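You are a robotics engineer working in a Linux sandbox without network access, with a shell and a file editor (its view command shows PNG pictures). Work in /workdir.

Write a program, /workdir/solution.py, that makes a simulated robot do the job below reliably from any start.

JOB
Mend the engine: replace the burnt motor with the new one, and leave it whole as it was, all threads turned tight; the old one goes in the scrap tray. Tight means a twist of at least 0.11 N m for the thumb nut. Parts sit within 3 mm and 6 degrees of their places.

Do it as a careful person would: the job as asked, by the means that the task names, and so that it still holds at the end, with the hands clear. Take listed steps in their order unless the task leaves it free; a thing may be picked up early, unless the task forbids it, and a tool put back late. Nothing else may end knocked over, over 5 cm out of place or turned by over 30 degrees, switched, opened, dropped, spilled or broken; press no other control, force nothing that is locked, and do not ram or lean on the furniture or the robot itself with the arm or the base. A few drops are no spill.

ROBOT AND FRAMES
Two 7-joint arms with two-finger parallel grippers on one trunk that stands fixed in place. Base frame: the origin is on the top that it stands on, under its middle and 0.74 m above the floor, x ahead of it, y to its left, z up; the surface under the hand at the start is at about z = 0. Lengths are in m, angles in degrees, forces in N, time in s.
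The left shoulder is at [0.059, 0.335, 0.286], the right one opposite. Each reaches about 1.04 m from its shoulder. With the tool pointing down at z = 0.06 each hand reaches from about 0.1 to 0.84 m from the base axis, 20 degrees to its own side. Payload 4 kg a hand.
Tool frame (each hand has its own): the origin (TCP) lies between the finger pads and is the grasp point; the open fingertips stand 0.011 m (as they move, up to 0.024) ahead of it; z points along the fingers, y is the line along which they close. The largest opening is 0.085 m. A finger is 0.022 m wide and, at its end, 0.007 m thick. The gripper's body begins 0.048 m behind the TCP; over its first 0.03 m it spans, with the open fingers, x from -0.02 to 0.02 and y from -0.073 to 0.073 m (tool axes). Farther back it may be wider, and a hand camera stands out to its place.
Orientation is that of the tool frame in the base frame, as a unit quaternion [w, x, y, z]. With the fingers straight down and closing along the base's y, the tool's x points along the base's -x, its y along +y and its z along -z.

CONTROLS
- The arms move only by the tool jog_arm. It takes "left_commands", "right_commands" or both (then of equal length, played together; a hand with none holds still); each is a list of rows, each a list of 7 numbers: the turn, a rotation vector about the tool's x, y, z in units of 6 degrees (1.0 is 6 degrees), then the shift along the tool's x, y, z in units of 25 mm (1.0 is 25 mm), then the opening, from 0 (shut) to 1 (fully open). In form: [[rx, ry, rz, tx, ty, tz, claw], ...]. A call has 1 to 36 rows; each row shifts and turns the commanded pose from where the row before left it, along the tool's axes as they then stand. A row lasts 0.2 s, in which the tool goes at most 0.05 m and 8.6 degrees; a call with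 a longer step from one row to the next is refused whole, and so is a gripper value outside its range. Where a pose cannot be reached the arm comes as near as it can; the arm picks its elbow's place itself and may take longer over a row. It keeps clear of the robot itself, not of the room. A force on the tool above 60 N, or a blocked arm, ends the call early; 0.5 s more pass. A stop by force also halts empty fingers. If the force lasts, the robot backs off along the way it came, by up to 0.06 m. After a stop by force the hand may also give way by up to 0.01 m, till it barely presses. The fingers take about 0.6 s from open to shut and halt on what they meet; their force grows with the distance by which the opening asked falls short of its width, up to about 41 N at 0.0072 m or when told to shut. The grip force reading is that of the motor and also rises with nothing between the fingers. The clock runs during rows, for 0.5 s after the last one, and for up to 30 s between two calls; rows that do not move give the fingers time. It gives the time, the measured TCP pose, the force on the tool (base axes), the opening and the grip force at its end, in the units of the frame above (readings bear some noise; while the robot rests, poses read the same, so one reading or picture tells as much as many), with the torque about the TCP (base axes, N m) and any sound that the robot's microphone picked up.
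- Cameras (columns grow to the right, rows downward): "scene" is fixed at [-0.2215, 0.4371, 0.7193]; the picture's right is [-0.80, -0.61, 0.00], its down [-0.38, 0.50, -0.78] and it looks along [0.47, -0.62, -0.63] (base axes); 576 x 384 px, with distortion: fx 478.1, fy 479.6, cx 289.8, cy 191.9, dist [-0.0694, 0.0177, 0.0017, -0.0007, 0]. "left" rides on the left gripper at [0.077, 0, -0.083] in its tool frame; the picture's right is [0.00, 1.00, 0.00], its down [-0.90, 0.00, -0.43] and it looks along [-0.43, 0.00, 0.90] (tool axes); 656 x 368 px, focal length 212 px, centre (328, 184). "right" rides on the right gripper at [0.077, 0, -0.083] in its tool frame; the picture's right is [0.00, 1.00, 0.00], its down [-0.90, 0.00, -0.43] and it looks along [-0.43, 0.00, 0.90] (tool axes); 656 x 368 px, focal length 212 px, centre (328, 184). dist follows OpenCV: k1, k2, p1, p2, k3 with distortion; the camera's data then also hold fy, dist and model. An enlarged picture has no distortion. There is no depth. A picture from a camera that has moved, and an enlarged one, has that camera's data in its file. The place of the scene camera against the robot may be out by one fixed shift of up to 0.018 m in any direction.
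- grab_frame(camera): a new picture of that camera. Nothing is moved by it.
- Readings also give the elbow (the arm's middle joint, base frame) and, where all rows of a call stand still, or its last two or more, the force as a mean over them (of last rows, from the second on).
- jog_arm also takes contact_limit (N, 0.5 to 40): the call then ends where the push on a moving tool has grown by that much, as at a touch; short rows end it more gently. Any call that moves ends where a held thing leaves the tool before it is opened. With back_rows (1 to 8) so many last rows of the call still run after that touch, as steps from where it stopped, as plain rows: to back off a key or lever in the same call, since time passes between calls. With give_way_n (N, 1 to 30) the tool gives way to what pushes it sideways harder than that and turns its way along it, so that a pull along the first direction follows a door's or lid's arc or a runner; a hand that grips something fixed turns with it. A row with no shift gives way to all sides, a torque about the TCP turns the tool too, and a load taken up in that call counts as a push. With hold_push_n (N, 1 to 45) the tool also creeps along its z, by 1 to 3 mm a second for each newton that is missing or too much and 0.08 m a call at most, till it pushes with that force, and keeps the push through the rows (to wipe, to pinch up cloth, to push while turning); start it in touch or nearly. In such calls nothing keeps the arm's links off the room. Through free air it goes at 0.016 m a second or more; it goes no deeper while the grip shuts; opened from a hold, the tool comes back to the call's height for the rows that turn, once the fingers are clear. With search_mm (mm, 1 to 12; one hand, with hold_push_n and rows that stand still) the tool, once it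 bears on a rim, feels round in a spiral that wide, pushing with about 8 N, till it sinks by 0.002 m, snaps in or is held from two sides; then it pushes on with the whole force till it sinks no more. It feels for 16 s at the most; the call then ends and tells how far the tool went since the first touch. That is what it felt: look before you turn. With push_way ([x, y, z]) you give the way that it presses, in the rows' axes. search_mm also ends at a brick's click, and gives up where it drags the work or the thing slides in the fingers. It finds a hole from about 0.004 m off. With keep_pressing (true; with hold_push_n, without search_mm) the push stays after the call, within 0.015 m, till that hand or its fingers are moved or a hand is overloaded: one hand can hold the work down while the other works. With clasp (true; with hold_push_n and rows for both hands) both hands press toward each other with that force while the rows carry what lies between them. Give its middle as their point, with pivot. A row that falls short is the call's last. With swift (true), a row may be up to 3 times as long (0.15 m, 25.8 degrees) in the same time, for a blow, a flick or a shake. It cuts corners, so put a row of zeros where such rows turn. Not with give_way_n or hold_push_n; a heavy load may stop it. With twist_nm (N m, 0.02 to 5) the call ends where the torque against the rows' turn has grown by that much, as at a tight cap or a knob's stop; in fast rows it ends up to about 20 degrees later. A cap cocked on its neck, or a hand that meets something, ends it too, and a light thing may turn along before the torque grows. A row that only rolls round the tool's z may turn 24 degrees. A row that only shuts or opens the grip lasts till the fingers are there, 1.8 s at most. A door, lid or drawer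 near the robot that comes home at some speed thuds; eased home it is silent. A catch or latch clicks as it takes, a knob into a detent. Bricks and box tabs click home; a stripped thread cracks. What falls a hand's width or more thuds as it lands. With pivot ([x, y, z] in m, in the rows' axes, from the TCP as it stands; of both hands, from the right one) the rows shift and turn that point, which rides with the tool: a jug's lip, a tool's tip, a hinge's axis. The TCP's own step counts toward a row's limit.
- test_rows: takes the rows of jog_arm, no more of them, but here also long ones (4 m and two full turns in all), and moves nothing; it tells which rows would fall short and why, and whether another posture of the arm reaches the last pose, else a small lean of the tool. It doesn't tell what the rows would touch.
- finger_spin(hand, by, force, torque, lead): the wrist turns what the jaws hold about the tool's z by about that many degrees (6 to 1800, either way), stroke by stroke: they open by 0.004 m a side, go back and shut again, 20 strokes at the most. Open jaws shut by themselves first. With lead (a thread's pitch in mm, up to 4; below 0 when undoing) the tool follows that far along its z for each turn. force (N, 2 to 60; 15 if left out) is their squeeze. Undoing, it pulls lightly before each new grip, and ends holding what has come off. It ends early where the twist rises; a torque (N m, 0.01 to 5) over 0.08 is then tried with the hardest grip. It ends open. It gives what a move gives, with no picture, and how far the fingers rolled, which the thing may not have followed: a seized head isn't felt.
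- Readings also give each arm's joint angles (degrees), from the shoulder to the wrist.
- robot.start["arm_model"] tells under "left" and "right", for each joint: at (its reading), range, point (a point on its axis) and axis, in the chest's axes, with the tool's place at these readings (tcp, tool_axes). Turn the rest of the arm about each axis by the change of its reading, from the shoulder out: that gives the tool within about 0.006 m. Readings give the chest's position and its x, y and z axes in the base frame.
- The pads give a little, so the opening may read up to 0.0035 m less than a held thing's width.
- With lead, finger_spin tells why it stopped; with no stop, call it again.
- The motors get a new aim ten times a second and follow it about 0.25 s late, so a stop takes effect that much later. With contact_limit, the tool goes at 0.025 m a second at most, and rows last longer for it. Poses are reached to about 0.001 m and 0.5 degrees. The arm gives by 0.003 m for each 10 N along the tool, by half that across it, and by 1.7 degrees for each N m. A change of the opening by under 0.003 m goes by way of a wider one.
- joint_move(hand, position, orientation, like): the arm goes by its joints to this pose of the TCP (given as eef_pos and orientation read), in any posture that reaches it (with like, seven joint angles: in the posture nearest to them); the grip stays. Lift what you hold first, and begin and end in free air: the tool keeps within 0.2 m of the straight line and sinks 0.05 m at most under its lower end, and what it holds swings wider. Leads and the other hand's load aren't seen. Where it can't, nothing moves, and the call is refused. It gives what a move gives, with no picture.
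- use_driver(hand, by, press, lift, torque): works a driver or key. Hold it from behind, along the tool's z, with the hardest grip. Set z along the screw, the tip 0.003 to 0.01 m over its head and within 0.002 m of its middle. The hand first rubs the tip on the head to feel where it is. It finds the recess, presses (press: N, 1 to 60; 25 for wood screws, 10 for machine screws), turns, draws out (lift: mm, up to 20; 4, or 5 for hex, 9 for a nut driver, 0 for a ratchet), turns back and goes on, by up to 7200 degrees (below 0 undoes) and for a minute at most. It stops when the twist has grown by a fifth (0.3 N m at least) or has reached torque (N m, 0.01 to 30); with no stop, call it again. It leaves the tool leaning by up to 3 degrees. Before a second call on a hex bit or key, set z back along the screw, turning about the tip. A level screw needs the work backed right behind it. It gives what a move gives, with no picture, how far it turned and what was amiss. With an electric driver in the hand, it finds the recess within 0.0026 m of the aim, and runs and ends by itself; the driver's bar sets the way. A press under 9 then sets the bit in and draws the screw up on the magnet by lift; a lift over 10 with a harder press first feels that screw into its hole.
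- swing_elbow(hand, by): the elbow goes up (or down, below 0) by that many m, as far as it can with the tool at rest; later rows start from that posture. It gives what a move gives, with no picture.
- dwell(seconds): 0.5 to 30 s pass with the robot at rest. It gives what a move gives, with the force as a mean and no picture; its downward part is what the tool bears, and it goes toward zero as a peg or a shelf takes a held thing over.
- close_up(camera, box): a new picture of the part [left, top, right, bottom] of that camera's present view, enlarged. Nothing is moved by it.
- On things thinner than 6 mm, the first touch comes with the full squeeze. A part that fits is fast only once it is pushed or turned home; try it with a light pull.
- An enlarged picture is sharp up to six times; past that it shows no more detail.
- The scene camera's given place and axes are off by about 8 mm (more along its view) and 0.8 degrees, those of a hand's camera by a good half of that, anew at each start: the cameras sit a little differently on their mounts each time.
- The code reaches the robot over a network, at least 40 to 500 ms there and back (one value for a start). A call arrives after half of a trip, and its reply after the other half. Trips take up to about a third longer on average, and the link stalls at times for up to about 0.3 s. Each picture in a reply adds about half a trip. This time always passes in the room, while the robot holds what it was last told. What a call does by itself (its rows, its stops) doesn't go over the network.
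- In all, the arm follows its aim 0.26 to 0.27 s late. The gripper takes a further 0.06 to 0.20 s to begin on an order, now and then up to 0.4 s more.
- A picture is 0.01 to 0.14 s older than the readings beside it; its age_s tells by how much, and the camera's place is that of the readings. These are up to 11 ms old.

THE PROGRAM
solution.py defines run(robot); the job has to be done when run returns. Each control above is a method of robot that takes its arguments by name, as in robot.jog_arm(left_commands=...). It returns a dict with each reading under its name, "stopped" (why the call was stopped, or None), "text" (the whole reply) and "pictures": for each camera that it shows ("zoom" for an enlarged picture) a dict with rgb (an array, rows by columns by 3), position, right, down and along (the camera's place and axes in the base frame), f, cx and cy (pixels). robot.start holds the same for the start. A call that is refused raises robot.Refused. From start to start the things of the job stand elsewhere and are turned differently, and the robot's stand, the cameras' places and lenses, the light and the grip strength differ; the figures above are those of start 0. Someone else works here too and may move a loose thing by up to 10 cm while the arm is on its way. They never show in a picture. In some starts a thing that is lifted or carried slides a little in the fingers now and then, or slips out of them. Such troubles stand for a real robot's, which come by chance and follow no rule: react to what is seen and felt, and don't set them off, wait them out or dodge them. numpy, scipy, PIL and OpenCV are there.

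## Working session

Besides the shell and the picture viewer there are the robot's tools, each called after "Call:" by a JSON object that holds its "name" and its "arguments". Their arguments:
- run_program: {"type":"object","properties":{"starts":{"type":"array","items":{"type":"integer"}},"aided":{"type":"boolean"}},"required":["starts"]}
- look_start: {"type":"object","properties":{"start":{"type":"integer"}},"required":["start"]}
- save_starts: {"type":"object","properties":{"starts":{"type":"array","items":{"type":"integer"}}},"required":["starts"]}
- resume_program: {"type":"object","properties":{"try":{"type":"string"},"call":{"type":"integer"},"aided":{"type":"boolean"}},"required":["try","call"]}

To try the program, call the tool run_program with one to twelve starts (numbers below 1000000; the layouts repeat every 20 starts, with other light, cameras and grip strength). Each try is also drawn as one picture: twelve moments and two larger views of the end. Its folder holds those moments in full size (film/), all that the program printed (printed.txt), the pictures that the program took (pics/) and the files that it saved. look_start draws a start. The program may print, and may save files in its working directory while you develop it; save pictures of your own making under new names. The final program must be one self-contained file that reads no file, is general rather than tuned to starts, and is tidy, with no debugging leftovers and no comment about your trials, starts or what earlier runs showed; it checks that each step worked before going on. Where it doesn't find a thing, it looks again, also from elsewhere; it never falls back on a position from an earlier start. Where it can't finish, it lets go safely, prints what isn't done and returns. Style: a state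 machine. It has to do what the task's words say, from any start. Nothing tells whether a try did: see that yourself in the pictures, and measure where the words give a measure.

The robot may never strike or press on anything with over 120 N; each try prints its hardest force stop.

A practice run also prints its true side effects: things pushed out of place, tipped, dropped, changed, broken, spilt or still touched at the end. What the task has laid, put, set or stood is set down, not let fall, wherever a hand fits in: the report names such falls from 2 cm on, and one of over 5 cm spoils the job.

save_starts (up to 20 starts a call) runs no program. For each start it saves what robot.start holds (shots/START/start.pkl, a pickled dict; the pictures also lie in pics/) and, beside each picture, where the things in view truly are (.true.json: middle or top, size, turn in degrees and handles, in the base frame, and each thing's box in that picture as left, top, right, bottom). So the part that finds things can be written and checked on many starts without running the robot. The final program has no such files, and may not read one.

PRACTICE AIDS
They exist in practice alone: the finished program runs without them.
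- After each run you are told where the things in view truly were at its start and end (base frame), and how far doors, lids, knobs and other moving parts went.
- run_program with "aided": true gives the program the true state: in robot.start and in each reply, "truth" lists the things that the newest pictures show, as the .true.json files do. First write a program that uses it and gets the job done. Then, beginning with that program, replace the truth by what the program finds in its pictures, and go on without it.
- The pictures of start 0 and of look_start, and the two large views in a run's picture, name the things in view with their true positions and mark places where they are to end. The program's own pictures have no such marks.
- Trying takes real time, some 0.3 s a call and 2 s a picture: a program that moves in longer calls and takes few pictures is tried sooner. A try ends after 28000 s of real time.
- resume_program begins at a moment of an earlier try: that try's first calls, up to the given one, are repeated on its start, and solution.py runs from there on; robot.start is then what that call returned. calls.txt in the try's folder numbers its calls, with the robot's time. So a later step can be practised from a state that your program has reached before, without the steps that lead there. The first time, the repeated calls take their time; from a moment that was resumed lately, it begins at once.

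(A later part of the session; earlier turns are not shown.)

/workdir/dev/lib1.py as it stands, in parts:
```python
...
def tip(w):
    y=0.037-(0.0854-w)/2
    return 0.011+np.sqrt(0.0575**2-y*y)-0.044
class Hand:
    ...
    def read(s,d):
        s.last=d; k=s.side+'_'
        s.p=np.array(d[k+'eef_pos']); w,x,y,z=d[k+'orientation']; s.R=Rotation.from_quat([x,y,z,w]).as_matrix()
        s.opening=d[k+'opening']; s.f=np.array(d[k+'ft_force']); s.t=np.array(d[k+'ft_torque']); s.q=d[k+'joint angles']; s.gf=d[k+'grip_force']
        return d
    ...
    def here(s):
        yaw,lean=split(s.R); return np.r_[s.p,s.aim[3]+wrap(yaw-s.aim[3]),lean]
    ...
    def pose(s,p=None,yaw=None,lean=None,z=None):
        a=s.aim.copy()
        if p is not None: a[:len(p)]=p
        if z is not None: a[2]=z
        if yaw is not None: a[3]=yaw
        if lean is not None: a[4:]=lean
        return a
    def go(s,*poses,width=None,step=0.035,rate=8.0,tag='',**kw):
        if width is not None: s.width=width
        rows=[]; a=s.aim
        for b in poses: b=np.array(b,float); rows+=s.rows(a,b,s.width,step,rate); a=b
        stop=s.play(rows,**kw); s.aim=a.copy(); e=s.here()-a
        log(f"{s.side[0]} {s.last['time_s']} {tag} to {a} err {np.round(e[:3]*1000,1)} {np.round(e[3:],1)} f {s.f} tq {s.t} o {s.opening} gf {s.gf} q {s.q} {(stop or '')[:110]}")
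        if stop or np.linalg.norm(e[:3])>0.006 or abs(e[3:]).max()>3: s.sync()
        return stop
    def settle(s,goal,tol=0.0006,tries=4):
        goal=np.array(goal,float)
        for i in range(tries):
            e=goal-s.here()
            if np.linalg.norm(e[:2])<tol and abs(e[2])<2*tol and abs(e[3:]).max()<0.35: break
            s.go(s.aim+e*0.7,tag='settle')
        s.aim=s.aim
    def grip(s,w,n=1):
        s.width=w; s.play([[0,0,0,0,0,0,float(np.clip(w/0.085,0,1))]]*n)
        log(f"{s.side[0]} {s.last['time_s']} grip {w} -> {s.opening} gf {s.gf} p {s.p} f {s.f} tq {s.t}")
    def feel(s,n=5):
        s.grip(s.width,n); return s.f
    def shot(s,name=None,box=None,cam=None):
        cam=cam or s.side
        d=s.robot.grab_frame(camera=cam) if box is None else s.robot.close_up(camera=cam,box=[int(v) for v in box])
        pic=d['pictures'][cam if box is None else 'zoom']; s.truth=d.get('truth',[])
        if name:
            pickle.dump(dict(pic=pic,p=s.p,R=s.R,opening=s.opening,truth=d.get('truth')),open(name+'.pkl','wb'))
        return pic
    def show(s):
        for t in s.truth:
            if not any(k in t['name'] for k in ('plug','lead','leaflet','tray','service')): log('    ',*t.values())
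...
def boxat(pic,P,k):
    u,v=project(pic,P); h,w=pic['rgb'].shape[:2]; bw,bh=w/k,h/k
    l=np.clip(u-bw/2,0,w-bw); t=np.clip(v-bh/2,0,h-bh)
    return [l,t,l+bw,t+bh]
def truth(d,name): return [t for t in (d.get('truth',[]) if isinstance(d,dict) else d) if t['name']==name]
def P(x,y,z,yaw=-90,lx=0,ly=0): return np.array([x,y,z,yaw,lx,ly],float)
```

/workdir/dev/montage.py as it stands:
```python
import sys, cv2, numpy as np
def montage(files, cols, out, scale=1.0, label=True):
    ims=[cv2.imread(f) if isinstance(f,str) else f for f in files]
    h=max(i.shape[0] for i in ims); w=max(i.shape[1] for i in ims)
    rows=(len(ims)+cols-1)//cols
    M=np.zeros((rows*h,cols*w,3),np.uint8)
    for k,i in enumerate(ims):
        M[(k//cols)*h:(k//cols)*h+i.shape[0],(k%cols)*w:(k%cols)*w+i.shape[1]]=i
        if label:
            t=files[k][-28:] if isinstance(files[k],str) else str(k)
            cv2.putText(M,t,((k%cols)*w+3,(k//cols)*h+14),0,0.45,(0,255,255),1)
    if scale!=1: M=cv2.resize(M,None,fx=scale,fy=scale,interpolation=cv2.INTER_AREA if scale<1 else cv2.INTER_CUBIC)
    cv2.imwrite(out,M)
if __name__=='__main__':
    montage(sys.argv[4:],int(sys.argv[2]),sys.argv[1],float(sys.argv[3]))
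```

```bash
cd /workdir; grep -A9 "t=313.8" runs/005_start19/printed.txt | grep "engine body\|chassis" | cut -c1-200; for s in 6 12 2; do echo $s; grep -v "^  " runs/007_start$s/log.txt | grep -A8 "grip 0 ->" | sed 's/q \[.*\]//' | cut -c1-190 | sed -n 2,10p; grep pull runs/007_start$s/log.txt| sed 's/q \[.*\]//' | cut -c1-200; done; grep "motor clamp\|burnt" runs/007_start6/log.txt | tail -2; python3 - <<'E'
import pickle,sys
sys.path.insert(0,'dev')
from montage import montage
ims=[]
for s,n in [(19,'body1'),(19,'open0'),(6,'nuthand-0.129'),(6,'body3'),(12,'body2'),(12,'open0')]:
    ims.append(pickle.load(open(f'runs/007_start{s}/{n}.pkl','rb'))['pic']['rgb'][:,:,::-1])
montage(ims,2,'dev/m1.png',1.3)
E
```

```text
    {'name': 'engine body', 'centre': [0.193, 0.068, 0.091], 'size': [0.206, 0.056, 0.084], 'yaw': -87.0, 'tilt': 13, 'foot_top_z': [0.038, 0.144]}
    {'name': 'engine chassis', 'centre': [0.187, 0.067, 0.069], 'size': [0.226, 0.056, 0.106], 'yaw': -86.0, 'tilt': 13, 'foot_top_z': [0.004, 0.134]}
6
l 274.2 grip 0 -> 0.042 gf 39.4 p [ 0.1801 -0.0503  0.1037] f [-0.4  0.5  0.7] t
l 276.6  to [  0.1791  -0.0507   0.115  -90.1135   0.057   -0.1701] err [0.7 0.7 0.2] [-0.2 -0.2  0.2] f [-1.   0.5 -2.5] t 
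l 278.3 grip 0 -> 0.042 gf 39.5 p [ 0.1798 -0.0499  0.115 ] f [ 0.3  0.3 -2.6] t
l 282.1  to [  0.1791  -0.0507   0.19   -90.1135   0.057   -0.1701] err [-0.9 -0.2 -0.4] [-0.2 -0.2  0.2] f [-1.3  0.  -3.3] t 
l 283.8 grip 0 -> 0.042 gf 39.5 p [ 0.1783 -0.0506  0.1897] f [-0.1  0.  -2.3] t
l 288.6  to [  0.44    0.37    0.068 -90.      0.      0.   ] err [-1.2  1.6 -0.3] [ 0.2 -0.2 -0. ] f [-0.1  0.  -1.6] t 
l 290.5 touch to [  0.44    0.37    0.054 -90.      0.      0.   ] err [-0.9  0.2  7.1] [ 0.2 -0.2 -0. ] f [-0.8  0.2 -1.2] t stopped in row 6 (left hand): the force on the tool changed by a
l 292.2 grip 0 -> 0.042 gf 39.5 p [0.4398 0.3707 0.061 ] f [ 0.5 -0.9 -1.3] t
l 293.3 grip 0.058 -> 0.0586 gf 0.0 p [0.4398 0.3708 0.061 ] f [0.9 0.5 0.4] t
l 114.1 pull to [ 0.1795 -0.1305  0.1409 99.8166 -0.0599 -0.2491] err [-0.4  0.1 -8. ] [-0.2 -0.1  0.2] f [0.5 1.2 0.2] t stopped in row 4 (left hand): the force on the tool changed by as much as was 
l 130.3 pull to [  0.1797  -0.1299   0.1422 100.2274   0.1759  -0.147 ] err [ 0.4 -0.6 -1.4] [-0.2 -0.  -0. ] f [ 0.6  0.3 -0.1] t 
l 239.9 pull to [  0.18    -0.0341   0.1412 103.325   -0.161   -0.0188] err [-1.7 -0.1 -1.5] [-0.1  0.   0. ] f [-0.2  0.3 -0.7] t 
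12
l 290.2 grip 0 -> 0.0421 gf 31.7 p [ 0.1799 -0.0505  0.1034] f [-0.4 -0.4  2.3] t
l 292.6  to [  0.1829  -0.0515   0.115  -89.7164   0.2268  -0.0002] err [-2.5 -0.2  0.4] [-0.4  0.  -0.1] f [ 1.2  0.4 -2. ] t 
l 294.3 grip 0 -> 0.0421 gf 31.7 p [ 0.1804 -0.0516  0.1154] f [-0.9 -0.5 -1.9] t
l 298.0  to [  0.1829  -0.0515   0.19   -89.7164   0.2268  -0.0002] err [-2.4  0.3  0.9] [-0.4  0.  -0.1] f [ 0.5  0.1 -1.8] t 
l 299.7 grip 0 -> 0.0421 gf 31.8 p [ 0.1805 -0.0512  0.1906] f [ 0.7 -0.4 -2.6] t
l 304.4  to [  0.44    0.37    0.068 -90.      0.      0.   ] err [-0.7 -0.6 -0.4] [-0.2  0.   0. ] f [-0.1  0.4 -1.9] t 
l 306.4 touch to [  0.44    0.37    0.054 -90.      0.      0.   ] err [-0.5 -0.9  6.7] [-0.2  0.2 -0. ] f [-0.1 -0.4 -2.5] t stopped in row 6 (left hand): the force on the tool changed by a
l 308.1 grip 0 -> 0.0421 gf 31.6 p [0.4396 0.3691 0.0609] f [ 0.3  0.3 -2. ] t
l 309.4 grip 0.0581 -> 0.0582 gf 0.1 p [0.4396 0.3691 0.0609] f [ 0.3  0.1 -0.4] t
l 114.2 pull to [ 0.18   -0.1292  0.1409 99.8166 -0.0738 -0.0877] err [ 0.  0. -8.] [0. 0. 0.] f [-0.1  0.6 -0.8] t stopped in row 3 (left hand): the force on the tool changed by as much as was asked;
l 130.5 pull to [ 0.18   -0.1299  0.1413 99.8166  0.0139 -0.1615] err [ 0.4  0.1 -1. ] [-0.2 -0.  -0. ] f [ 0.   0.1 -0.9] t 
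l 235.5 pull to [  0.1794  -0.0327   0.1413 103.2351  -0.0711  -0.0898] err [ 0.  0. -8.] [ 0.1 -0.1 -0.1] f [ 0.9  1.1 -0.6] t stopped in row 3 (left hand): the force on the tool changed by as much a
l 251.5 pull to [  0.1796  -0.033    0.1419 103.396   -0.0189   0.1609] err [ 0.2  0.2 -0.4] [-0.3  0.   0. ] f [-0.3  0.2 -0.4] t 
2
l 292.5 grip 0 -> 0.0422 gf 24.3 p [ 0.1798 -0.0501  0.103 ] f [-2.9 -1.2 -0.6] t
l 294.7  to [  0.1815  -0.0456   0.115  -90.1135  -0.1122  -0.2271] err [-0.8 -3.7 -0.2] [ 0.1 -0.   0.2] f [-2.2 -1.2 -2.1] t 
l 296.4 grip 0 -> 0.0422 gf 24.8 p [ 0.1808 -0.0493  0.1148] f [-1.7 -1.5 -1.2] t
l 300.3  to [  0.1815  -0.0456   0.19   -90.1135  -0.1122  -0.2271] err [-0.1 -5.5 -0.1] [ 0.1  0.2 -0. ] f [-0.7 -0.2 -2.4] t 
l 302.0 grip 0 -> 0.0422 gf 24.6 p [ 0.1806 -0.0507  0.1903] f [-0.3  0.3 -1.7] t
l 306.9  to [  0.44    0.37    0.068 -90.      0.      0.   ] err [-1.3 -2.2  3.4] [ 0.   0.2 -0.2] f [ 0.1 -0.3 -3.4] t 
l 309.1 touch to [  0.44    0.37    0.054 -90.      0.      0.   ] err [-1.5 -4.6  6. ] [ 0.   0.2 -0.2] f [ 0.7 -0.1 -0.3] t stopped in row 7 (left hand): the force on the tool changed by a
l 311.0 grip 0 -> 0.0423 gf 24.4 p [0.4379 0.3653 0.0601] f [-0.2 -0.5  0.4] t
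l 312.3 grip 0.0583 -> 0.0583 gf 0.1 p [0.438  0.3654 0.0601] f [ 0.1  0.5 -0.4] t
l 109.2 pull to [ 0.1802 -0.1303  0.1403 99.8166 -0.0877  0.0738] err [ 0.2  0.  -8. ] [-0.2  0.   0. ] f [ 0.   0.5 -0.4] t stopped in row 4 (left hand): the force on the tool changed by as much as w
l 125.5 pull to [ 0.1802 -0.1302  0.1392 99.9781 -0.0737 -0.0878] err [-0.1 -0.3 -0. ] [-0.2 -0.   0. ] f [1.2 0.  0. ] t 
l 235.8 pull to [  0.1783  -0.0351   0.1401 103.325   -0.2698   0.2133] err [ 0.  0. -8.] [-0.1  0.   0. ] f [ 1.5  0.1 -1. ] t stopped in row 2 (left hand): the force on the tool changed by as much a
l 252.9 pull to [  0.1783  -0.0356   0.1403 103.486   -0.09     0.071 ] err [-0.6  0.8 -1.3] [-0.3  0.1  0.2] f [-1.   0.8 -0.3] t 
```

View /workdir/dev/m1.png

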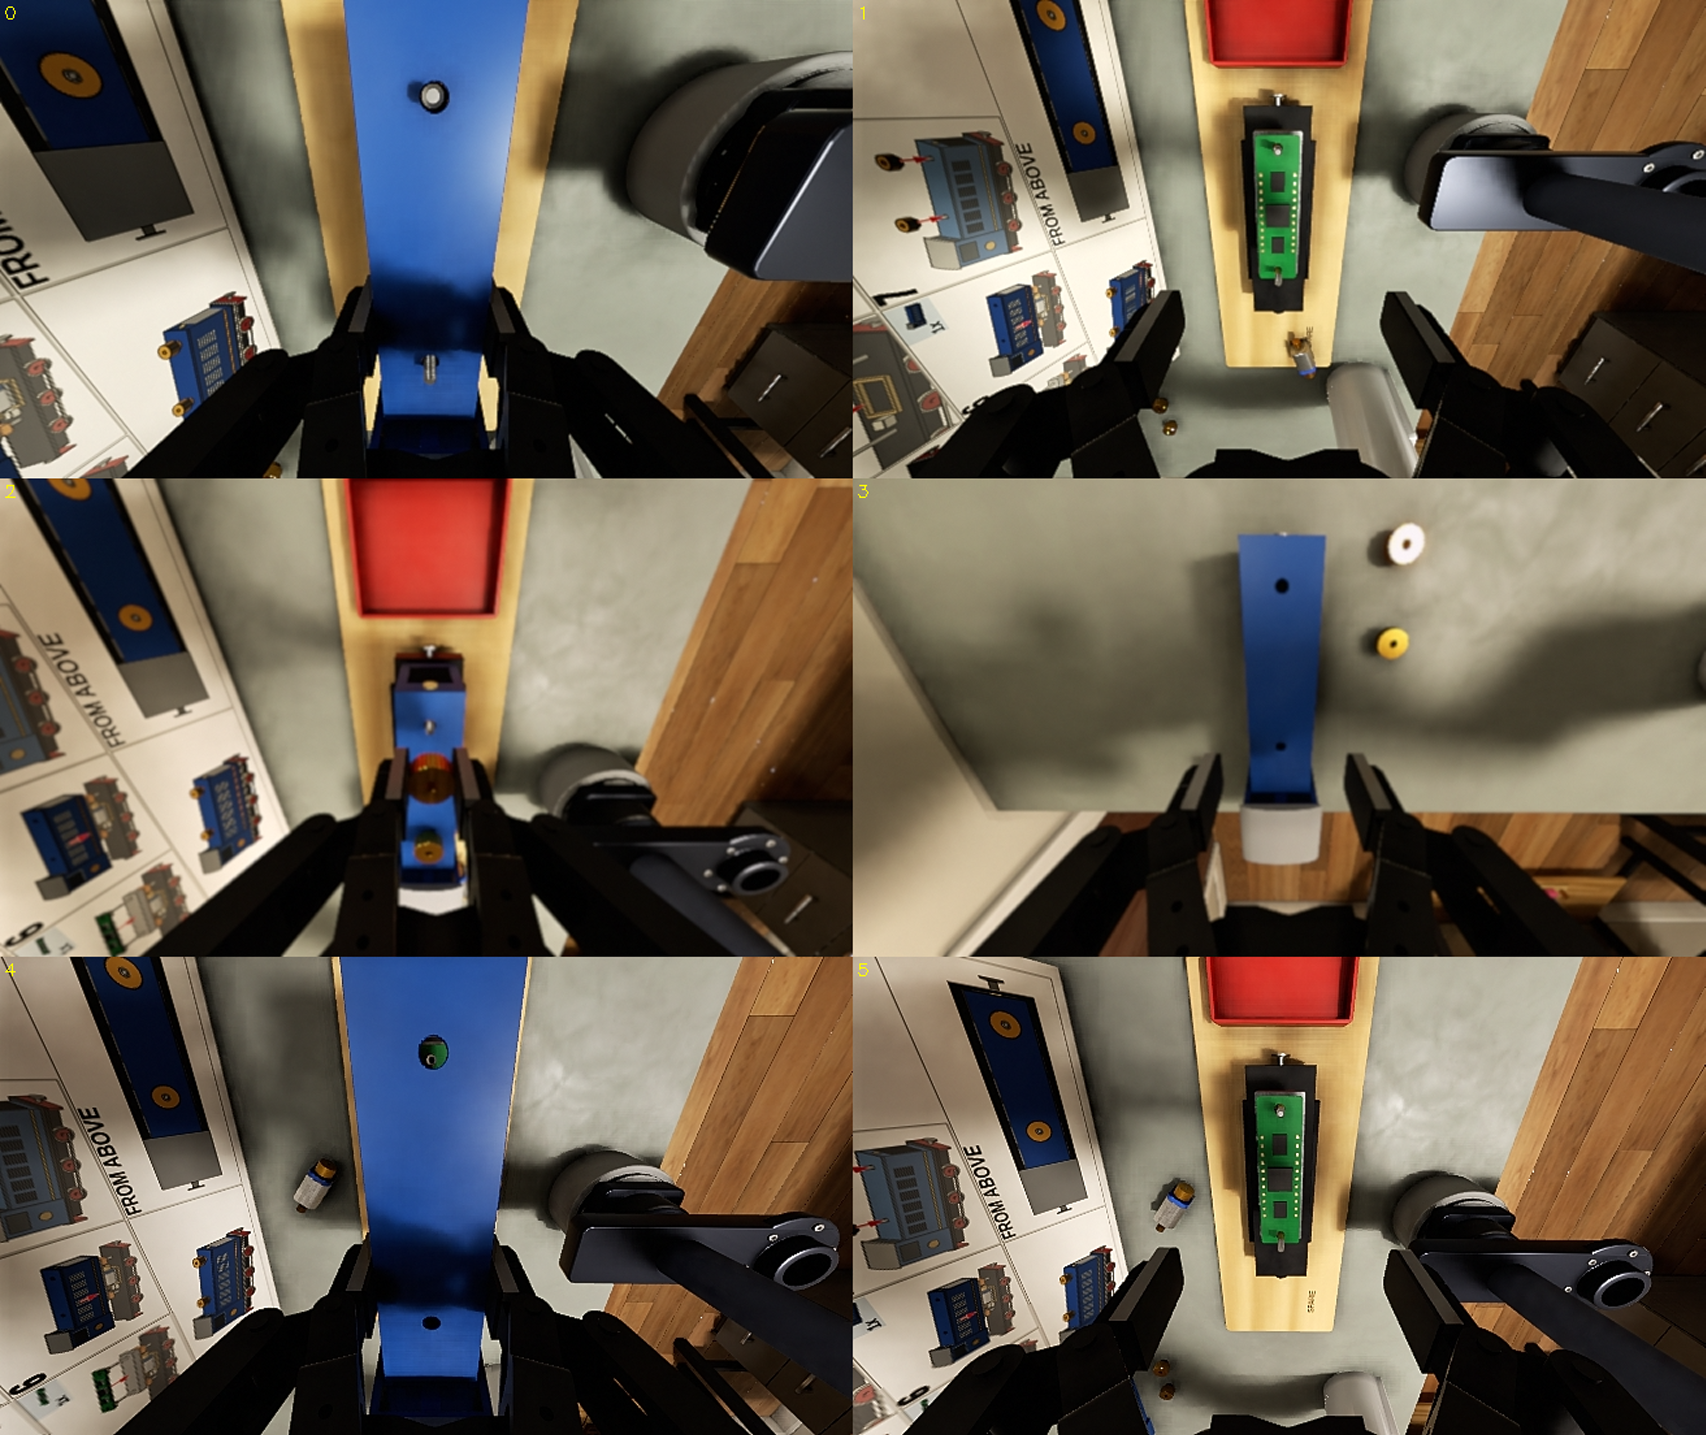

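```bash
cd /workdir; tail -3 runs/007_start12/calls.txt; python3 - <<'E'
s=open('dev/lib1.py').read()
s=s.replace("rows=[]; a=s.aim\n","rows=[]; a=s.here()\n")
s=s.replace("s.go(s.aim+e*0.7,tag='settle')","s.go(goal,tag='settle')")
open('dev/lib1.py','w').write(s)
E
cat > dev/e6.py <<'E'
def views(L,name,c,k=3.0):
    "top and oblique pictures of the thing at c"
    L.go(P(c[0],c[1]+0.045,c[2]+0.075),width=0.085); pic=L.shot(); L.shot(name+'_top',boxat(pic,c,1.7)); L.show()
    L.go(P(c[0]+0.0,c[1],c[2]+0.05,-180)); pic=L.shot(); L.shot(name+'_obl',boxat(pic,c,2.5))
    L.go(P(c[0],c[1]+0.045,c[2]+0.075))
def scene(L,name,c):
    pic=L.robot.start['pictures'].get('scene') or L.shot(cam='scene'); L.shot(name,boxat(pic,c,6),cam='scene')
def take(L,name,x,y,tipz,w,extra=0.02):
    z=tipz+tip(w)
    L.go(P(x,y,z+0.04),width=w+extra); L.settle(P(x,y,z+0.04),0.001,2)
    if L.go(P(x,y,z),contact_limit=5): raise SystemExit
    L.settle(P(x,y,z),0.001,2); L.feel(3); L.grip(0); L.feel(3); L.shot(name+'_grip')
    if L.go(L.pose(z=z+0.01),step=0.002,contact_limit=8): raise SystemExit
    if L.go(P(x,y,z+0.125-tipz),step=0.005,contact_limit=6): raise SystemExit
    L.feel(); L.shot(name+'_held'); L.show(); scene(L,name+'_scene',[x,y,0.11])
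    return z
def put(L,p,limit=3):
    L.go(P(0.18,L.aim[1],0.2),P(0.27,0.2,0.2),P(0.3,p[1],0.2),P(p[0],p[1],0.2),P(p[0],p[1],p[2]+0.008)); L.go(L.pose(z=p[2]-0.008),contact_limit=limit,step=0.002,tag='touch'); L.feel()
    L.grip(min(0.085,L.opening+0.016)); L.go(L.pose(z=L.aim[2]+0.05),step=0.02)
def back(L,y0): L.go(L.pose(z=0.2),P(0.3,L.aim[1],0.2),P(0.27,0.2,0.2),P(0.18,y0-0.03,0.2),width=0.085)
def run(robot):
    L=Hand(robot,'left'); L.shot()
    y0=-0.05; y=y0-0.031
    scene(L,'all_scene',[0.18,y,0.08])
    for name,foot,w,park in (('board',0.086,0.03,(0.52,0.36)),('ballast',0.074,0.034,(0.6,0.36)),('clamp',0.058,0.024,(0.36,0.43))):
        L.shot(); L.show()
        if name=='clamp':
            t=truth(L.truth,'motor clamp')[0]; foot=t['foot_top_z'][0]; w=t['size'][1]; tipz=0.066
        else: tipz=foot+0.002
        views(L,name+'_in',[0.18,y,0.1])
        z=take(L,name,0.18,y,tipz,w)
        put(L,[*park,z-foot]); views(L,name+'_out',[*park,0.01]); back(L,y0)
    views(L,'motor_in',[0.18,y,0.075]); scene(L,'motor_scene',[0.18,y,0.06])
    z=take(L,'motor',0.18,y+0.001,0.051,0.024)
    views_=L.go(P(0.18,y0-0.18,0.16)); L.go(P(0.18,y0-0.18,z-0.043+0.013+0.008)); L.go(L.pose(z=z-0.043+0.005),contact_limit=3,step=0.002); L.grip(0.04); L.go(L.pose(z=0.16))
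    views(L,'burnt_out',[0.18,y0-0.18,0.05]); L.go(L.pose(z=0.16)); views(L,'seat',[0.18,y,0.075]); scene(L,'seat_scene',[0.18,y,0.06]); scene(L,'new_scene',[0.297,-0.012,0.013])
    print('done')
E
cat dev/lib1.py dev/e6.py > solution.py
```

```text
104 311.1 s grab_frame
105 315.6 s jog_arm
106 315.8 s grab_frame
```

Call:
{"name": "resume_program", "arguments": {"try": "007_start12", "call": 106, "aided": true}}

```text
start 12: the program ran to its end; ended at 526 s after 154 calls; force stops 0; side effects: none; picture: runs/008_start12/film.png
truly, at the start (base frame, m): new motor middle [0.297, -0.012, 0.013], turned -126.0 degrees; engine body middle [0.18, -0.048, 0.085], turned -90.0 degrees; thumb nut middle [0.18, -0.033, 0.114], turned -90.0 degrees; thumb nut middle [0.18, -0.129, 0.114], turned -90.0 degrees; scrap tray inside top [0.18, -0.23, 0.013], turned -90.0 degrees; engine leaflet middle [0.465, -0.019, 0.133], turned -93.0 degrees; blue plug middle [0.426, -0.555, 0.007], turned -90.0 degrees; blue plug middle [0.426, -0.609, 0.007], turned -90.0 degrees; purple plug middle [0.426, -0.661, 0.007], turned -90.0 degrees; blue lead middle [0.301, -0.582, 0.003]; purple plug middle [0.426, -0.715, 0.007], turned -90.0 degrees; purple lead middle [0.301, -0.688, 0.003]; green plug middle [0.427, -0.767, 0.007], turned -90.0 degrees; green plug middle [0.427, -0.821, 0.007], turned -90.0 degrees; green lead middle [0.301, -0.794, 0.003]
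truly, at the end (base frame, m): new motor middle [0.297, -0.012, 0.013], turned -126.0 degrees; motor clamp middle [0.363, 0.432, 0.008], turned -90.0 degrees; ballast block middle [0.6, 0.36, 0.006], turned -90.0 degrees; circuit board middle [0.519, 0.361, 0.006], turned -90.0 degrees; engine body middle [0.445, 0.372, 0.042], turned -92.0 degrees; thumb nut middle [0.362, 0.329, 0.008], turned 77.0 degrees; thumb nut middle [0.361, 0.269, 0.008], turned 76.0 degrees; burnt motor middle [0.181, -0.23, 0.026], turned -90.0 degrees; scrap tray inside top [0.18, -0.23, 0.013], turned -90.0 degrees; engine chassis middle [0.18, -0.05, 0.062], turned -89.0 degrees; service board middle [0.18, -0.05, 0.011], turned -90.0 degrees; scrap tray middle [0.18, -0.23, 0.019], turned -90.0 degrees; engine leaflet middle [0.465, -0.019, 0.133], turned -93.0 degrees; blue plug middle [0.426, -0.555, 0.007], turned -90.0 degrees; blue plug middle [0.426, -0.609, 0.007], turned -90.0 degrees; blue lead middle [0.301, -0.582, 0.003]
done
```

```bash
cd /workdir; ls runs; grep -v "thumb\|engine body\|new motor" runs/008*/log.txt | sed 's/ q \[[^]]*\]//' | cut -c1-200 | grep -v "^l .*  to.*o 0.085" | head -120
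```

```text
002_start19
003_start19
004_start19
005_start19
005_start6
006_start5
007_start12
007_start19
007_start2
007_start6
008_start12
     motor clamp [0.18, -0.081, 0.066] [0.112, 0.024, 0.015] -89.0 0 [0.059, 0.074]
     ballast block [0.18, -0.081, 0.08] [0.116, 0.034, 0.012] -89.0 0 [0.074, 0.086]
     circuit board [0.181, -0.081, 0.092] [0.112, 0.03, 0.012] -89.0 0 [0.086, 0.098]
     burnt motor [0.18, -0.08, 0.056] [0.064, 0.024, 0.026] -89.0 0 [0.043, 0.069]
     engine chassis [0.18, -0.05, 0.062] [0.226, 0.056, 0.106] -89.0 0 [0.009, 0.115]
     motor clamp [0.18, -0.081, 0.066] [0.112, 0.024, 0.015] -89.0 0 [0.059, 0.074]
     ballast block [0.18, -0.081, 0.08] [0.116, 0.034, 0.012] -89.0 0 [0.074, 0.086]
     circuit board [0.181, -0.081, 0.092] [0.112, 0.03, 0.012] -89.0 0 [0.086, 0.098]
     burnt motor [0.18, -0.08, 0.056] [0.064, 0.024, 0.026] -89.0 0 [0.043, 0.069]
     engine chassis [0.18, -0.05, 0.062] [0.226, 0.056, 0.106] -89.0 0 [0.009, 0.115]
l 327.2  to [  0.18    -0.081    0.1517 -90.       0.       0.    ] err [-1.6  0.   0.4] [ 0.2  0.2 -0.3] f [-0.9 -0.3  0.9] tq [0.03 0.   0.03] o 0.0504 gf 0.0 
l 328.1 settle to [  0.18    -0.081    0.1517 -90.       0.       0.    ] err [ 0.6 -0.5  0.1] [-0.5 -0.2  0. ] f [ 0.  -0.2  1. ] tq [-0.02 -0.06  0.  ] o 0.0504 gf 0.0 
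l 329.0 settle to [  0.18    -0.081    0.1517 -90.       0.       0.    ] err [ 0.4 -0.3 -0.7] [0.1 0.2 0.4] f [-0.2  0.1  0.6] tq [-0.01 -0.01  0.04] o 0.0504 gf 0.1 
l 331.3  to [  0.18    -0.081    0.1117 -90.       0.       0.    ] err [ 0.8  1.6 -0. ] [ 0.1 -0.2 -0. ] f [-0.2  0.1  0.1] tq [0.02 0.   0.01] o 0.0504 gf 0.0 
l 332.2 settle to [  0.18    -0.081    0.1117 -90.       0.       0.    ] err [-0.3 -0.7  0.5] [ 0.1 -0.2 -0. ] f [ 0.8 -0.3 -1.1] tq [0.04 0.02 0.02] o 0.0504 gf 0.0 
l 333.5 grip 0.05 -> 0.0504 gf 0.1 p [ 0.1798 -0.0815  0.1121] f [ 0.1 -0.5 -0.2] tq [ 0.01 -0.01 -0.04]
l 335.3 grip 0 -> 0.0299 gf 31.9 p [ 0.1798 -0.0815  0.1121] f [-0.1 -0.1 -0.4] tq [ 0.   -0.01  0.01]
l 336.6 grip 0 -> 0.0299 gf 32.3 p [ 0.1798 -0.0815  0.1121] f [ 0.  -1.1  0.7] tq [-0.02  0.    0.03]
l 338.6  to [  0.18    -0.081    0.1217 -90.       0.       0.    ] err [-0.2 -1.3  0.1] [ 0.2  0.2 -0.4] f [ 0.1 -0.3 -0.4] tq [-0.01 -0.01 -0.01] o 0.0299 gf 31.9 
l 340.5  to [  0.18    -0.081    0.1487 -90.       0.       0.    ] err [0.2 0.  0.3] [-0.3  0.   0.3] f [-0.1 -0.8  0. ] tq [-0.01 -0.01  0.02] o 0.0299 gf 31.7 
l 342.2 grip 0 -> 0.0299 gf 32.0 p [ 0.1803 -0.0809  0.1485] f [-0.3  0.1  0. ] tq [ 0.   -0.01 -0.03]
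     motor clamp [0.18, -0.081, 0.066] [0.112, 0.024, 0.015] -89.0 0 [0.059, 0.074]
     ballast block [0.18, -0.081, 0.08] [0.116, 0.034, 0.012] -89.0 0 [0.074, 0.086]
     circuit board [0.18, -0.08, 0.128] [0.112, 0.03, 0.012] -90.0 0 [0.122, 0.135]
     burnt motor [0.18, -0.08, 0.056] [0.064, 0.024, 0.026] -89.0 0 [0.043, 0.069]
     engine chassis [0.18, -0.05, 0.062] [0.226, 0.056, 0.106] -89.0 0 [0.009, 0.115]
l 349.5  to [  0.52     0.36     0.0337 -90.       0.       0.    ] err [-1.3  1.4  0.6] [ 0.2 -0.2 -0.1] f [-0.8  0.8  0.9] tq [-0.03  0.05 -0.02] o 0.0299 gf 31.9 
l 351.4 touch to [  0.52     0.36     0.0177 -90.       0.       0.    ] err [-0.9  0.2  8.4] [ 0.2 -0.2 -0.1] f [-0.1  0.   0.8] tq [ 0.05  0.   -0.02] o 0.0299 gf 31.2 stopped in row 6 (left hand): 
l 353.1 grip 0 -> 0.0299 gf 32.0 p [0.5191 0.3602 0.0261] f [0.1 0.7 0.8] tq [ 0.05 -0.02 -0.02]
l 354.3 grip 0.045899999999999996 -> 0.0454 gf 0.1 p [0.5191 0.3602 0.0261] f [ 0.   0.  -1.3] tq [ 0.   -0.01 -0.01]
l 355.6  to [  0.5191   0.3602   0.0761 -89.8379  -0.243   -0.0814] err [ 1.1 -1.4  0.2] [0. 0. 0.] f [-0.3  0.7 -0.3] tq [0.03 0.   0.01] o 0.0454 gf 0.1 
     motor clamp [0.18, -0.081, 0.066] [0.112, 0.024, 0.015] -89.0 0 [0.059, 0.074]
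     ballast block [0.18, -0.081, 0.08] [0.116, 0.034, 0.012] -89.0 0 [0.074, 0.086]
     circuit board [0.519, 0.361, 0.006] [0.112, 0.03, 0.012] -90.0 0 [0.0, 0.012]
     burnt motor [0.18, -0.08, 0.056] [0.064, 0.024, 0.026] -89.0 0 [0.043, 0.069]
     motor clamp [0.18, -0.081, 0.066] [0.112, 0.024, 0.015] -89.0 0 [0.059, 0.074]
     ballast block [0.18, -0.081, 0.08] [0.116, 0.034, 0.012] -89.0 0 [0.074, 0.086]
     circuit board [0.519, 0.361, 0.006] [0.112, 0.03, 0.012] -90.0 0 [0.0, 0.012]
     burnt motor [0.18, -0.08, 0.056] [0.064, 0.024, 0.026] -89.0 0 [0.043, 0.069]
     engine chassis [0.18, -0.05, 0.062] [0.226, 0.056, 0.106] -89.0 0 [0.009, 0.115]
     motor clamp [0.18, -0.081, 0.066] [0.112, 0.024, 0.015] -89.0 0 [0.059, 0.074]
     ballast block [0.18, -0.081, 0.08] [0.116, 0.034, 0.012] -89.0 0 [0.074, 0.086]
     circuit board [0.519, 0.361, 0.006] [0.112, 0.03, 0.012] -90.0 0 [0.0, 0.012]
     burnt motor [0.18, -0.08, 0.056] [0.064, 0.024, 0.026] -89.0 0 [0.043, 0.069]
     engine chassis [0.18, -0.05, 0.062] [0.226, 0.056, 0.106] -89.0 0 [0.009, 0.115]
l 379.7  to [  0.18    -0.081    0.1394 -90.       0.       0.    ] err [ 0.2 -0.4 -0.4] [0.2 0.1 0.1] f [-0.7  0.  -0.7] tq [0.01 0.01 0.03] o 0.0543 gf 0.0 
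l 382.0  to [  0.18    -0.081    0.0994 -90.       0.       0.    ] err [-0.7  0.7  0.8] [ 0.2 -0.2 -0. ] f [-0.8  0.4  0.2] tq [-0.03 -0.04  0.01] o 0.0543 gf 0.0 
l 383.3 grip 0.054000000000000006 -> 0.0543 gf 0.1 p [ 0.1794 -0.0802  0.1006] f [1.3 0.3 0.4] tq [-0.01  0.03  0.01]
l 384.6 grip 0 -> 0.0338 gf 31.5 p [ 0.1796 -0.0803  0.1007] f [ 0.9  0.1 -1. ] tq [-0.01 -0.01 -0.01]
l 385.9 grip 0 -> 0.0338 gf 32.3 p [ 0.1796 -0.0803  0.1007] f [0.8 1.2 0.6] tq [-0.04  0.    0.03]
l 387.9  to [  0.18    -0.081    0.1094 -90.       0.       0.    ] err [ 0.5  0.2 -2.5] [0.  0.4 0.1] f [-0.1 -1.1 -3.3] tq [ 0.02 -0.05  0.01] o 0.0338 gf 32.0 
l 390.4  to [  0.18    -0.081    0.1484 -90.       0.       0.    ] err [-0.2  0.   1.1] [ 0.  -0.2 -0.2] f [-0.2 -0.7 -3.3] tq [0.   0.04 0.01] o 0.0338 gf 31.7 
l 392.1 grip 0 -> 0.0338 gf 31.7 p [ 0.1794 -0.0807  0.1492] f [-1.1  0.3 -3. ] tq [ 0.01  0.   -0.04]
     motor clamp [0.181, -0.081, 0.067] [0.112, 0.024, 0.015] -89.0 0 [0.059, 0.074]
     ballast block [0.179, -0.081, 0.128] [0.116, 0.034, 0.012] -90.0 0 [0.122, 0.134]
     circuit board [0.519, 0.361, 0.006] [0.112, 0.03, 0.012] -90.0 0 [0.0, 0.012]
     burnt motor [0.18, -0.08, 0.056] [0.064, 0.024, 0.026] -89.0 0 [0.043, 0.069]
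     engine chassis [0.18, -0.05, 0.062] [0.226, 0.056, 0.106] -89.0 0 [0.009, 0.115]
l 399.6  to [  0.6      0.36     0.0334 -90.       0.       0.    ] err [ 1.7  0.2 -0.5] [-0.1  0.   0. ] f [-0.8  0.  -2.5] tq [-0.02 -0.02  0.  ] o 0.0338 gf 32.4 
l 401.3 touch to [  0.6      0.36     0.0174 -90.       0.       0.    ] err [-0.1  0.1  9.4] [0. 0. 0.] f [ 0.6  0.6 -2.6] tq [ 0.01 -0.02  0.04] o 0.0338 gf 31.5 stopped in row 5 (left hand): the fo
l 403.1 grip 0 -> 0.0338 gf 31.5 p [0.6    0.3601 0.0268] f [ 0.4  0.1 -3.1] tq [-0.04 -0.03 -0.03]
l 404.4 grip 0.0498 -> 0.0496 gf 0.0 p [0.6001 0.3601 0.0269] f [0.2 0.4 0.4] tq [ 0.03 -0.01  0.  ]
l 405.8  to [  0.5999   0.3601   0.0768 -90.       0.       0.    ] err [ 0.4 -0.3  0.2] [-0.1  0.   0. ] f [-0.6 -0.2  0.9] tq [0.01 0.03 0.03] o 0.0496 gf 0.1 
     motor clamp [0.181, -0.081, 0.067] [0.112, 0.024, 0.015] -89.0 0 [0.059, 0.074]
     ballast block [0.6, 0.36, 0.006] [0.116, 0.034, 0.012] -90.0 0 [0.0, 0.012]
     circuit board [0.519, 0.361, 0.006] [0.112, 0.03, 0.012] -90.0 0 [0.0, 0.012]
     burnt motor [0.18, -0.08, 0.056] [0.064, 0.024, 0.026] -89.0 0 [0.043, 0.069]
     motor clamp [0.181, -0.081, 0.067] [0.112, 0.024, 0.015] -89.0 0 [0.059, 0.074]
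     ballast block [0.6, 0.36, 0.006] [0.116, 0.034, 0.012] -90.0 0 [0.0, 0.012]
     circuit board [0.519, 0.361, 0.006] [0.112, 0.03, 0.012] -90.0 0 [0.0, 0.012]
     burnt motor [0.18, -0.08, 0.056] [0.064, 0.024, 0.026] -89.0 0 [0.043, 0.069]
     engine chassis [0.18, -0.05, 0.062] [0.226, 0.056, 0.106] -89.0 0 [0.009, 0.115]
     motor clamp [0.181, -0.081, 0.067] [0.112, 0.024, 0.015] -89.0 0 [0.059, 0.074]
     ballast block [0.6, 0.36, 0.006] [0.116, 0.034, 0.012] -90.0 0 [0.0, 0.012]
     circuit board [0.519, 0.361, 0.006] [0.112, 0.03, 0.012] -90.0 0 [0.0, 0.012]
     burnt motor [0.18, -0.08, 0.056] [0.064, 0.024, 0.026] -89.0 0 [0.043, 0.069]
     engine chassis [0.18, -0.05, 0.062] [0.226, 0.056, 0.106] -89.0 0 [0.009, 0.115]
l 430.2  to [  0.18    -0.081    0.1302 -90.       0.       0.    ] err [-1.6  0.4 -0.6] [-0.2  0.2 -0.2] f [ 0.   0.2 -0.4] tq [0.01 0.03 0.01] o 0.044 gf 0.1 
l 431.1 settle to [  0.18    -0.081    0.1302 -90.       0.       0.    ] err [ 0.9 -0.1  0.6] [-0.2 -0.  -0.3] f [-0.1  1.3 -0.5] tq [0.   0.04 0.03] o 0.044 gf 0.0 
l 433.4  to [  0.18    -0.081    0.0902 -90.       0.       0.    ] err [ 0.2 -0.2 -0.2] [0. 0. 0.] f [0.7 0.8 0.2] tq [-0.02  0.02 -0.03] o 0.044 gf 0.2 
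l 434.7 grip 0.044 -> 0.044 gf 0.0 p [ 0.1803 -0.0811  0.0905] f [ 0.9 -0.6 -0.7] tq [0.01 0.01 0.  ]
l 436.0 grip 0 -> 0.0241 gf 31.9 p [ 0.1803 -0.0811  0.0904] f [0.1 0.6 0. ] tq [-0.01  0.02 -0.01]
l 437.3 grip 0 -> 0.0241 gf 32.2 p [ 0.1803 -0.0811  0.0904] f [0.9 0.8 0.7] tq [-0.02  0.   -0.02]
l 439.3  to [  0.18    -0.081    0.1002 -90.       0.       0.    ] err [-0.1  0.1 -0.3] [0.2 0.3 0.5] f [-0.1 -0.5  0.2] tq [0.02 0.   0.03] o 0.0241 gf 32.1 
l 442.0  to [  0.18    -0.081    0.1492 -90.       0.       0.    ] err [ 0.7 -1.6  0. ] [ 0.2 -0.2 -0. ] f [ 0.7 -0.3 -1.2] tq [-0.03  0.   -0.03] o 0.0241 gf 31.6 
l 443.7 grip 0 -> 0.0241 gf 31.6 p [ 0.1807 -0.0825  0.149 ] f [0.1 0.4 0.7] tq [ 0.03 -0.01  0.01]
     motor clamp [0.181, -0.082, 0.125] [0.112, 0.024, 0.015] -90.0 1 [0.117, 0.133]
     ballast block [0.6, 0.36, 0.006] [0.116, 0.034, 0.012] -90.0 0 [0.0, 0.012]
     circuit board [0.519, 0.361, 0.006] [0.112, 0.03, 0.012] -90.0 0 [0.0, 0.012]
     burnt motor [0.18, -0.08, 0.056] [0.064, 0.024, 0.026] -89.0 0 [0.043, 0.069]
     engine chassis [0.18, -0.05, 0.062] [0.226, 0.056, 0.106] -89.0 0 [0.009, 0.115]
l 450.2  to [  0.36     0.43     0.0392 -90.       0.       0.    ] err [2.9 1.1 0.7] [ 0.   0.1 -0.2] f [0.7 0.2 0. ] tq [ 0.   -0.01 -0.01] o 0.0241 gf 31.6 
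l 451.4 touch to [  0.36     0.43     0.0232 -90.       0.       0.    ] err [ 2.8  1.  16.7] [ 0.   0.1 -0.2] f [ 0.6  0.6 -0.3] tq [0.   0.02 0.02] o 0.0241 gf 32.3 stopped in row 2 (left hand): the
l 453.1 grip 0 -> 0.0241 gf 31.8 p [0.3628 0.4309 0.0398] f [0.8 1.4 0.8] tq [-0.02  0.   -0.01]
l 454.4 grip 0.0401 -> 0.0398 gf 0.2 p [0.3628 0.4309 0.0398] f [ 0.  -0.5  0. ] tq [ 0.   -0.01  0.04]
l 455.7  to [  0.3628   0.431    0.0899 -90.       0.081   -0.2431] err [-0.6  1.  -0. ] [ 0.   0.1 -0.1] f [ 0.4 -0.9  0.6] tq [ 0.01  0.02 -0.03] o 0.0398 gf 0.0 
     motor clamp [0.363, 0.432, 0.008] [0.112, 0.024, 0.015] -90.0 0 [0.0, 0.015]
     ballast block [0.6, 0.36, 0.006] [0.116, 0.034, 0.012] -90.0 0 [0.0, 0.012]
     circuit board [0.519, 0.361, 0.006] [0.112, 0.03, 0.012] -90.0 0 [0.0, 0.012]
     burnt motor [0.18, -0.08, 0.056] [0.064, 0.024, 0.026] -89.0 0 [0.043, 0.069]
     motor clamp [0.363, 0.432, 0.008] [0.112, 0.024, 0.015] -90.0 0 [0.0, 0.015]
     ballast block [0.6, 0.36, 0.006] [0.116, 0.034, 0.012] -90.0 0 [0.0, 0.012]
     circuit board [0.519, 0.361, 0.006] [0.112, 0.03, 0.012] -90.0 0 [0.0, 0.012]
     burnt motor [0.18, -0.08, 0.056] [0.064, 0.024, 0.026] -89.0 0 [0.043, 0.069]
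     engine chassis [0.18, -0.05, 0.062] [0.226, 0.056, 0.106] -89.0 0 [0.009, 0.115]
l 480.6  to [  0.18    -0.08     0.1152 -90.       0.       0.    ] err [-0.2  1.4 -0.9] [0.  0.2 0.1] f [-0.1 -0.5 -0.3] tq [-0.01 -0.01  0.01] o 0.044 gf 0.1 
l 481.4 settle to [  0.18    -0.08     0.1152 -90.       0.       0.    ] err [ 0.3 -0.6  0.4] [ 0.  -0.2 -0.2] f [0. 1. 0.] tq [ 0.    0.05 -0.03] o 0.044 gf 0.0 
l 483.8  to [  0.18    -0.08     0.0752 -90.       0.       0.    ] err [-1.9  0.   0.1] [0.  0.2 0.1] f [-0.2 -0.9 -0.6] tq [ 0.02  0.   -0.03] o 0.044 gf 0.1 
l 484.8 settle to [  0.18    -0.08     0.0752 -90.       0.       0.    ] err [0.6 0.  0.3] [ 0.  -0.3  0.5] f [-0.2 -0.3  0.6] tq [-0.02  0.01  0.01] o 0.044 gf 0.3 
l 485.7 settle to [  0.18    -0.08     0.0752 -90.       0.       0.    ] err [ 0.4 -0.3 -0.7] [ 0.   0.2 -0.3] f [ 0.5  0.8 -0.2] tq [-0.01 -0.02  0.03] o 0.044 gf 0.1 
l 487.0 grip 0.044 -> 0.044 gf 0.1 p [ 0.1804 -0.0804  0.0743] f [ 0.3 -0.4 -0.5] tq [-0.01 -0.02  0.01]
l 488.9 grip 0 -> 0.0241 gf 31.5 p [ 0.1801 -0.0804  0.0745] f [ 0.8 -0.2  0.5] tq [-0.02 -0.01 -0.02]
l 490.1 grip 0 -> 0.0241 gf 31.8 p [ 0.1801 -0.0804  0.0745] f [0.7 0.4 0.1] tq [-0.03 -0.03  0.02]
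l 492.3  to [  0.18    -0.08     0.0852 -90.       0.       0.    ] err [ 1.   0.2 -0.3] [ 0.1 -0.3  0.2] f [ 0.5  0.  -0.6] tq [0.02 0.   0.01] o 0.0241 gf 31.5 
l 495.6  to [  0.18    -0.08     0.1492 -90.       0.       0.    ] err [-2.1 -0.6  0.1] [-0.4 -0.1 -0.2] f [-0.1 -0.3 -0.9] tq [-0.02  0.    0.  ] o 0.0241 gf 32.0 
l 497.3 grip 0 -> 0.0241 gf 32.3 p [ 0.178  -0.0806  0.149 ] f [ 0.5  0.7 -2.1] tq [0. 0. 0.]
     ballast block [0.6, 0.36, 0.006] [0.116, 0.034, 0.012] -90.0 0 [0.0, 0.012]
     circuit board [0.519, 0.361, 0.006] [0.112, 0.03, 0.012] -90.0 0 [0.0, 0.012]
     burnt motor [0.178, -0.08, 0.13] [0.064, 0.024, 0.026] -90.0 0 [0.117, 0.143]
     engine chassis [0.18, -0.05, 0.062] [0.226, 0.056, 0.106] -89.0 0 [0.009, 0.115]
```

```bash
cd /workdir; ls runs/008_start12/*.pkl | tr '\n' ' '; python3 - <<'E'
import pickle,sys
sys.path.insert(0,'dev')
from montage import montage
def L(n): return pickle.load(open(f'runs/008_start12/{n}.pkl','rb'))['pic']['rgb'][:,:,::-1]
montage([L(n) for n in ['board_out_top','board_out_obl','board_held','ballast_out_top','ballast_out_obl','ballast_held','clamp_out_top','clamp_out_obl','clamp_held']],3,'dev/m1.png',1.0)
montage([L(n) for n in ['motor_in_top','motor_in_obl','motor_held','seat_top','seat_obl','burnt_out_obl','all_scene','seat_scene','new_scene']],3,'dev/m2.png',1.0)
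E
```

```text
runs/008_start12/all_scene.pkl runs/008_start12/ballast_grip.pkl runs/008_start12/ballast_held.pkl runs/008_start12/ballast_in_obl.pkl runs/008_start12/ballast_in_top.pkl runs/008_start12/ballast_out_obl.pkl runs/008_start12/ballast_out_top.pkl runs/008_start12/ballast_scene.pkl runs/008_start12/board_grip.pkl runs/008_start12/board_held.pkl runs/008_start12/board_in_obl.pkl runs/008_start12/board_in_top.pkl runs/008_start12/board_out_obl.pkl runs/008_start12/board_out_top.pkl runs/008_start12/board_scene.pkl runs/008_start12/burnt_out_obl.pkl runs/008_start12/burnt_out_top.pkl runs/008_start12/clamp_grip.pkl runs/008_start12/clamp_held.pkl runs/008_start12/clamp_in_obl.pkl runs/008_start12/clamp_in_top.pkl runs/008_start12/clamp_out_obl.pkl runs/008_start12/clamp_out_top.pkl runs/008_start12/clamp_scene.pkl runs/008_start12/motor_grip.pkl runs/008_start12/motor_held.pkl runs/008_start12/motor_in_obl.pkl runs/008_start12/motor_in_top.pkl runs/008_start12/motor_scene.pkl runs/008_start12/new_scene.pkl runs/008_start12/seat_obl.pkl runs/008_start12/seat_scene.pkl runs/008_start12/seat_top.pkl 
```

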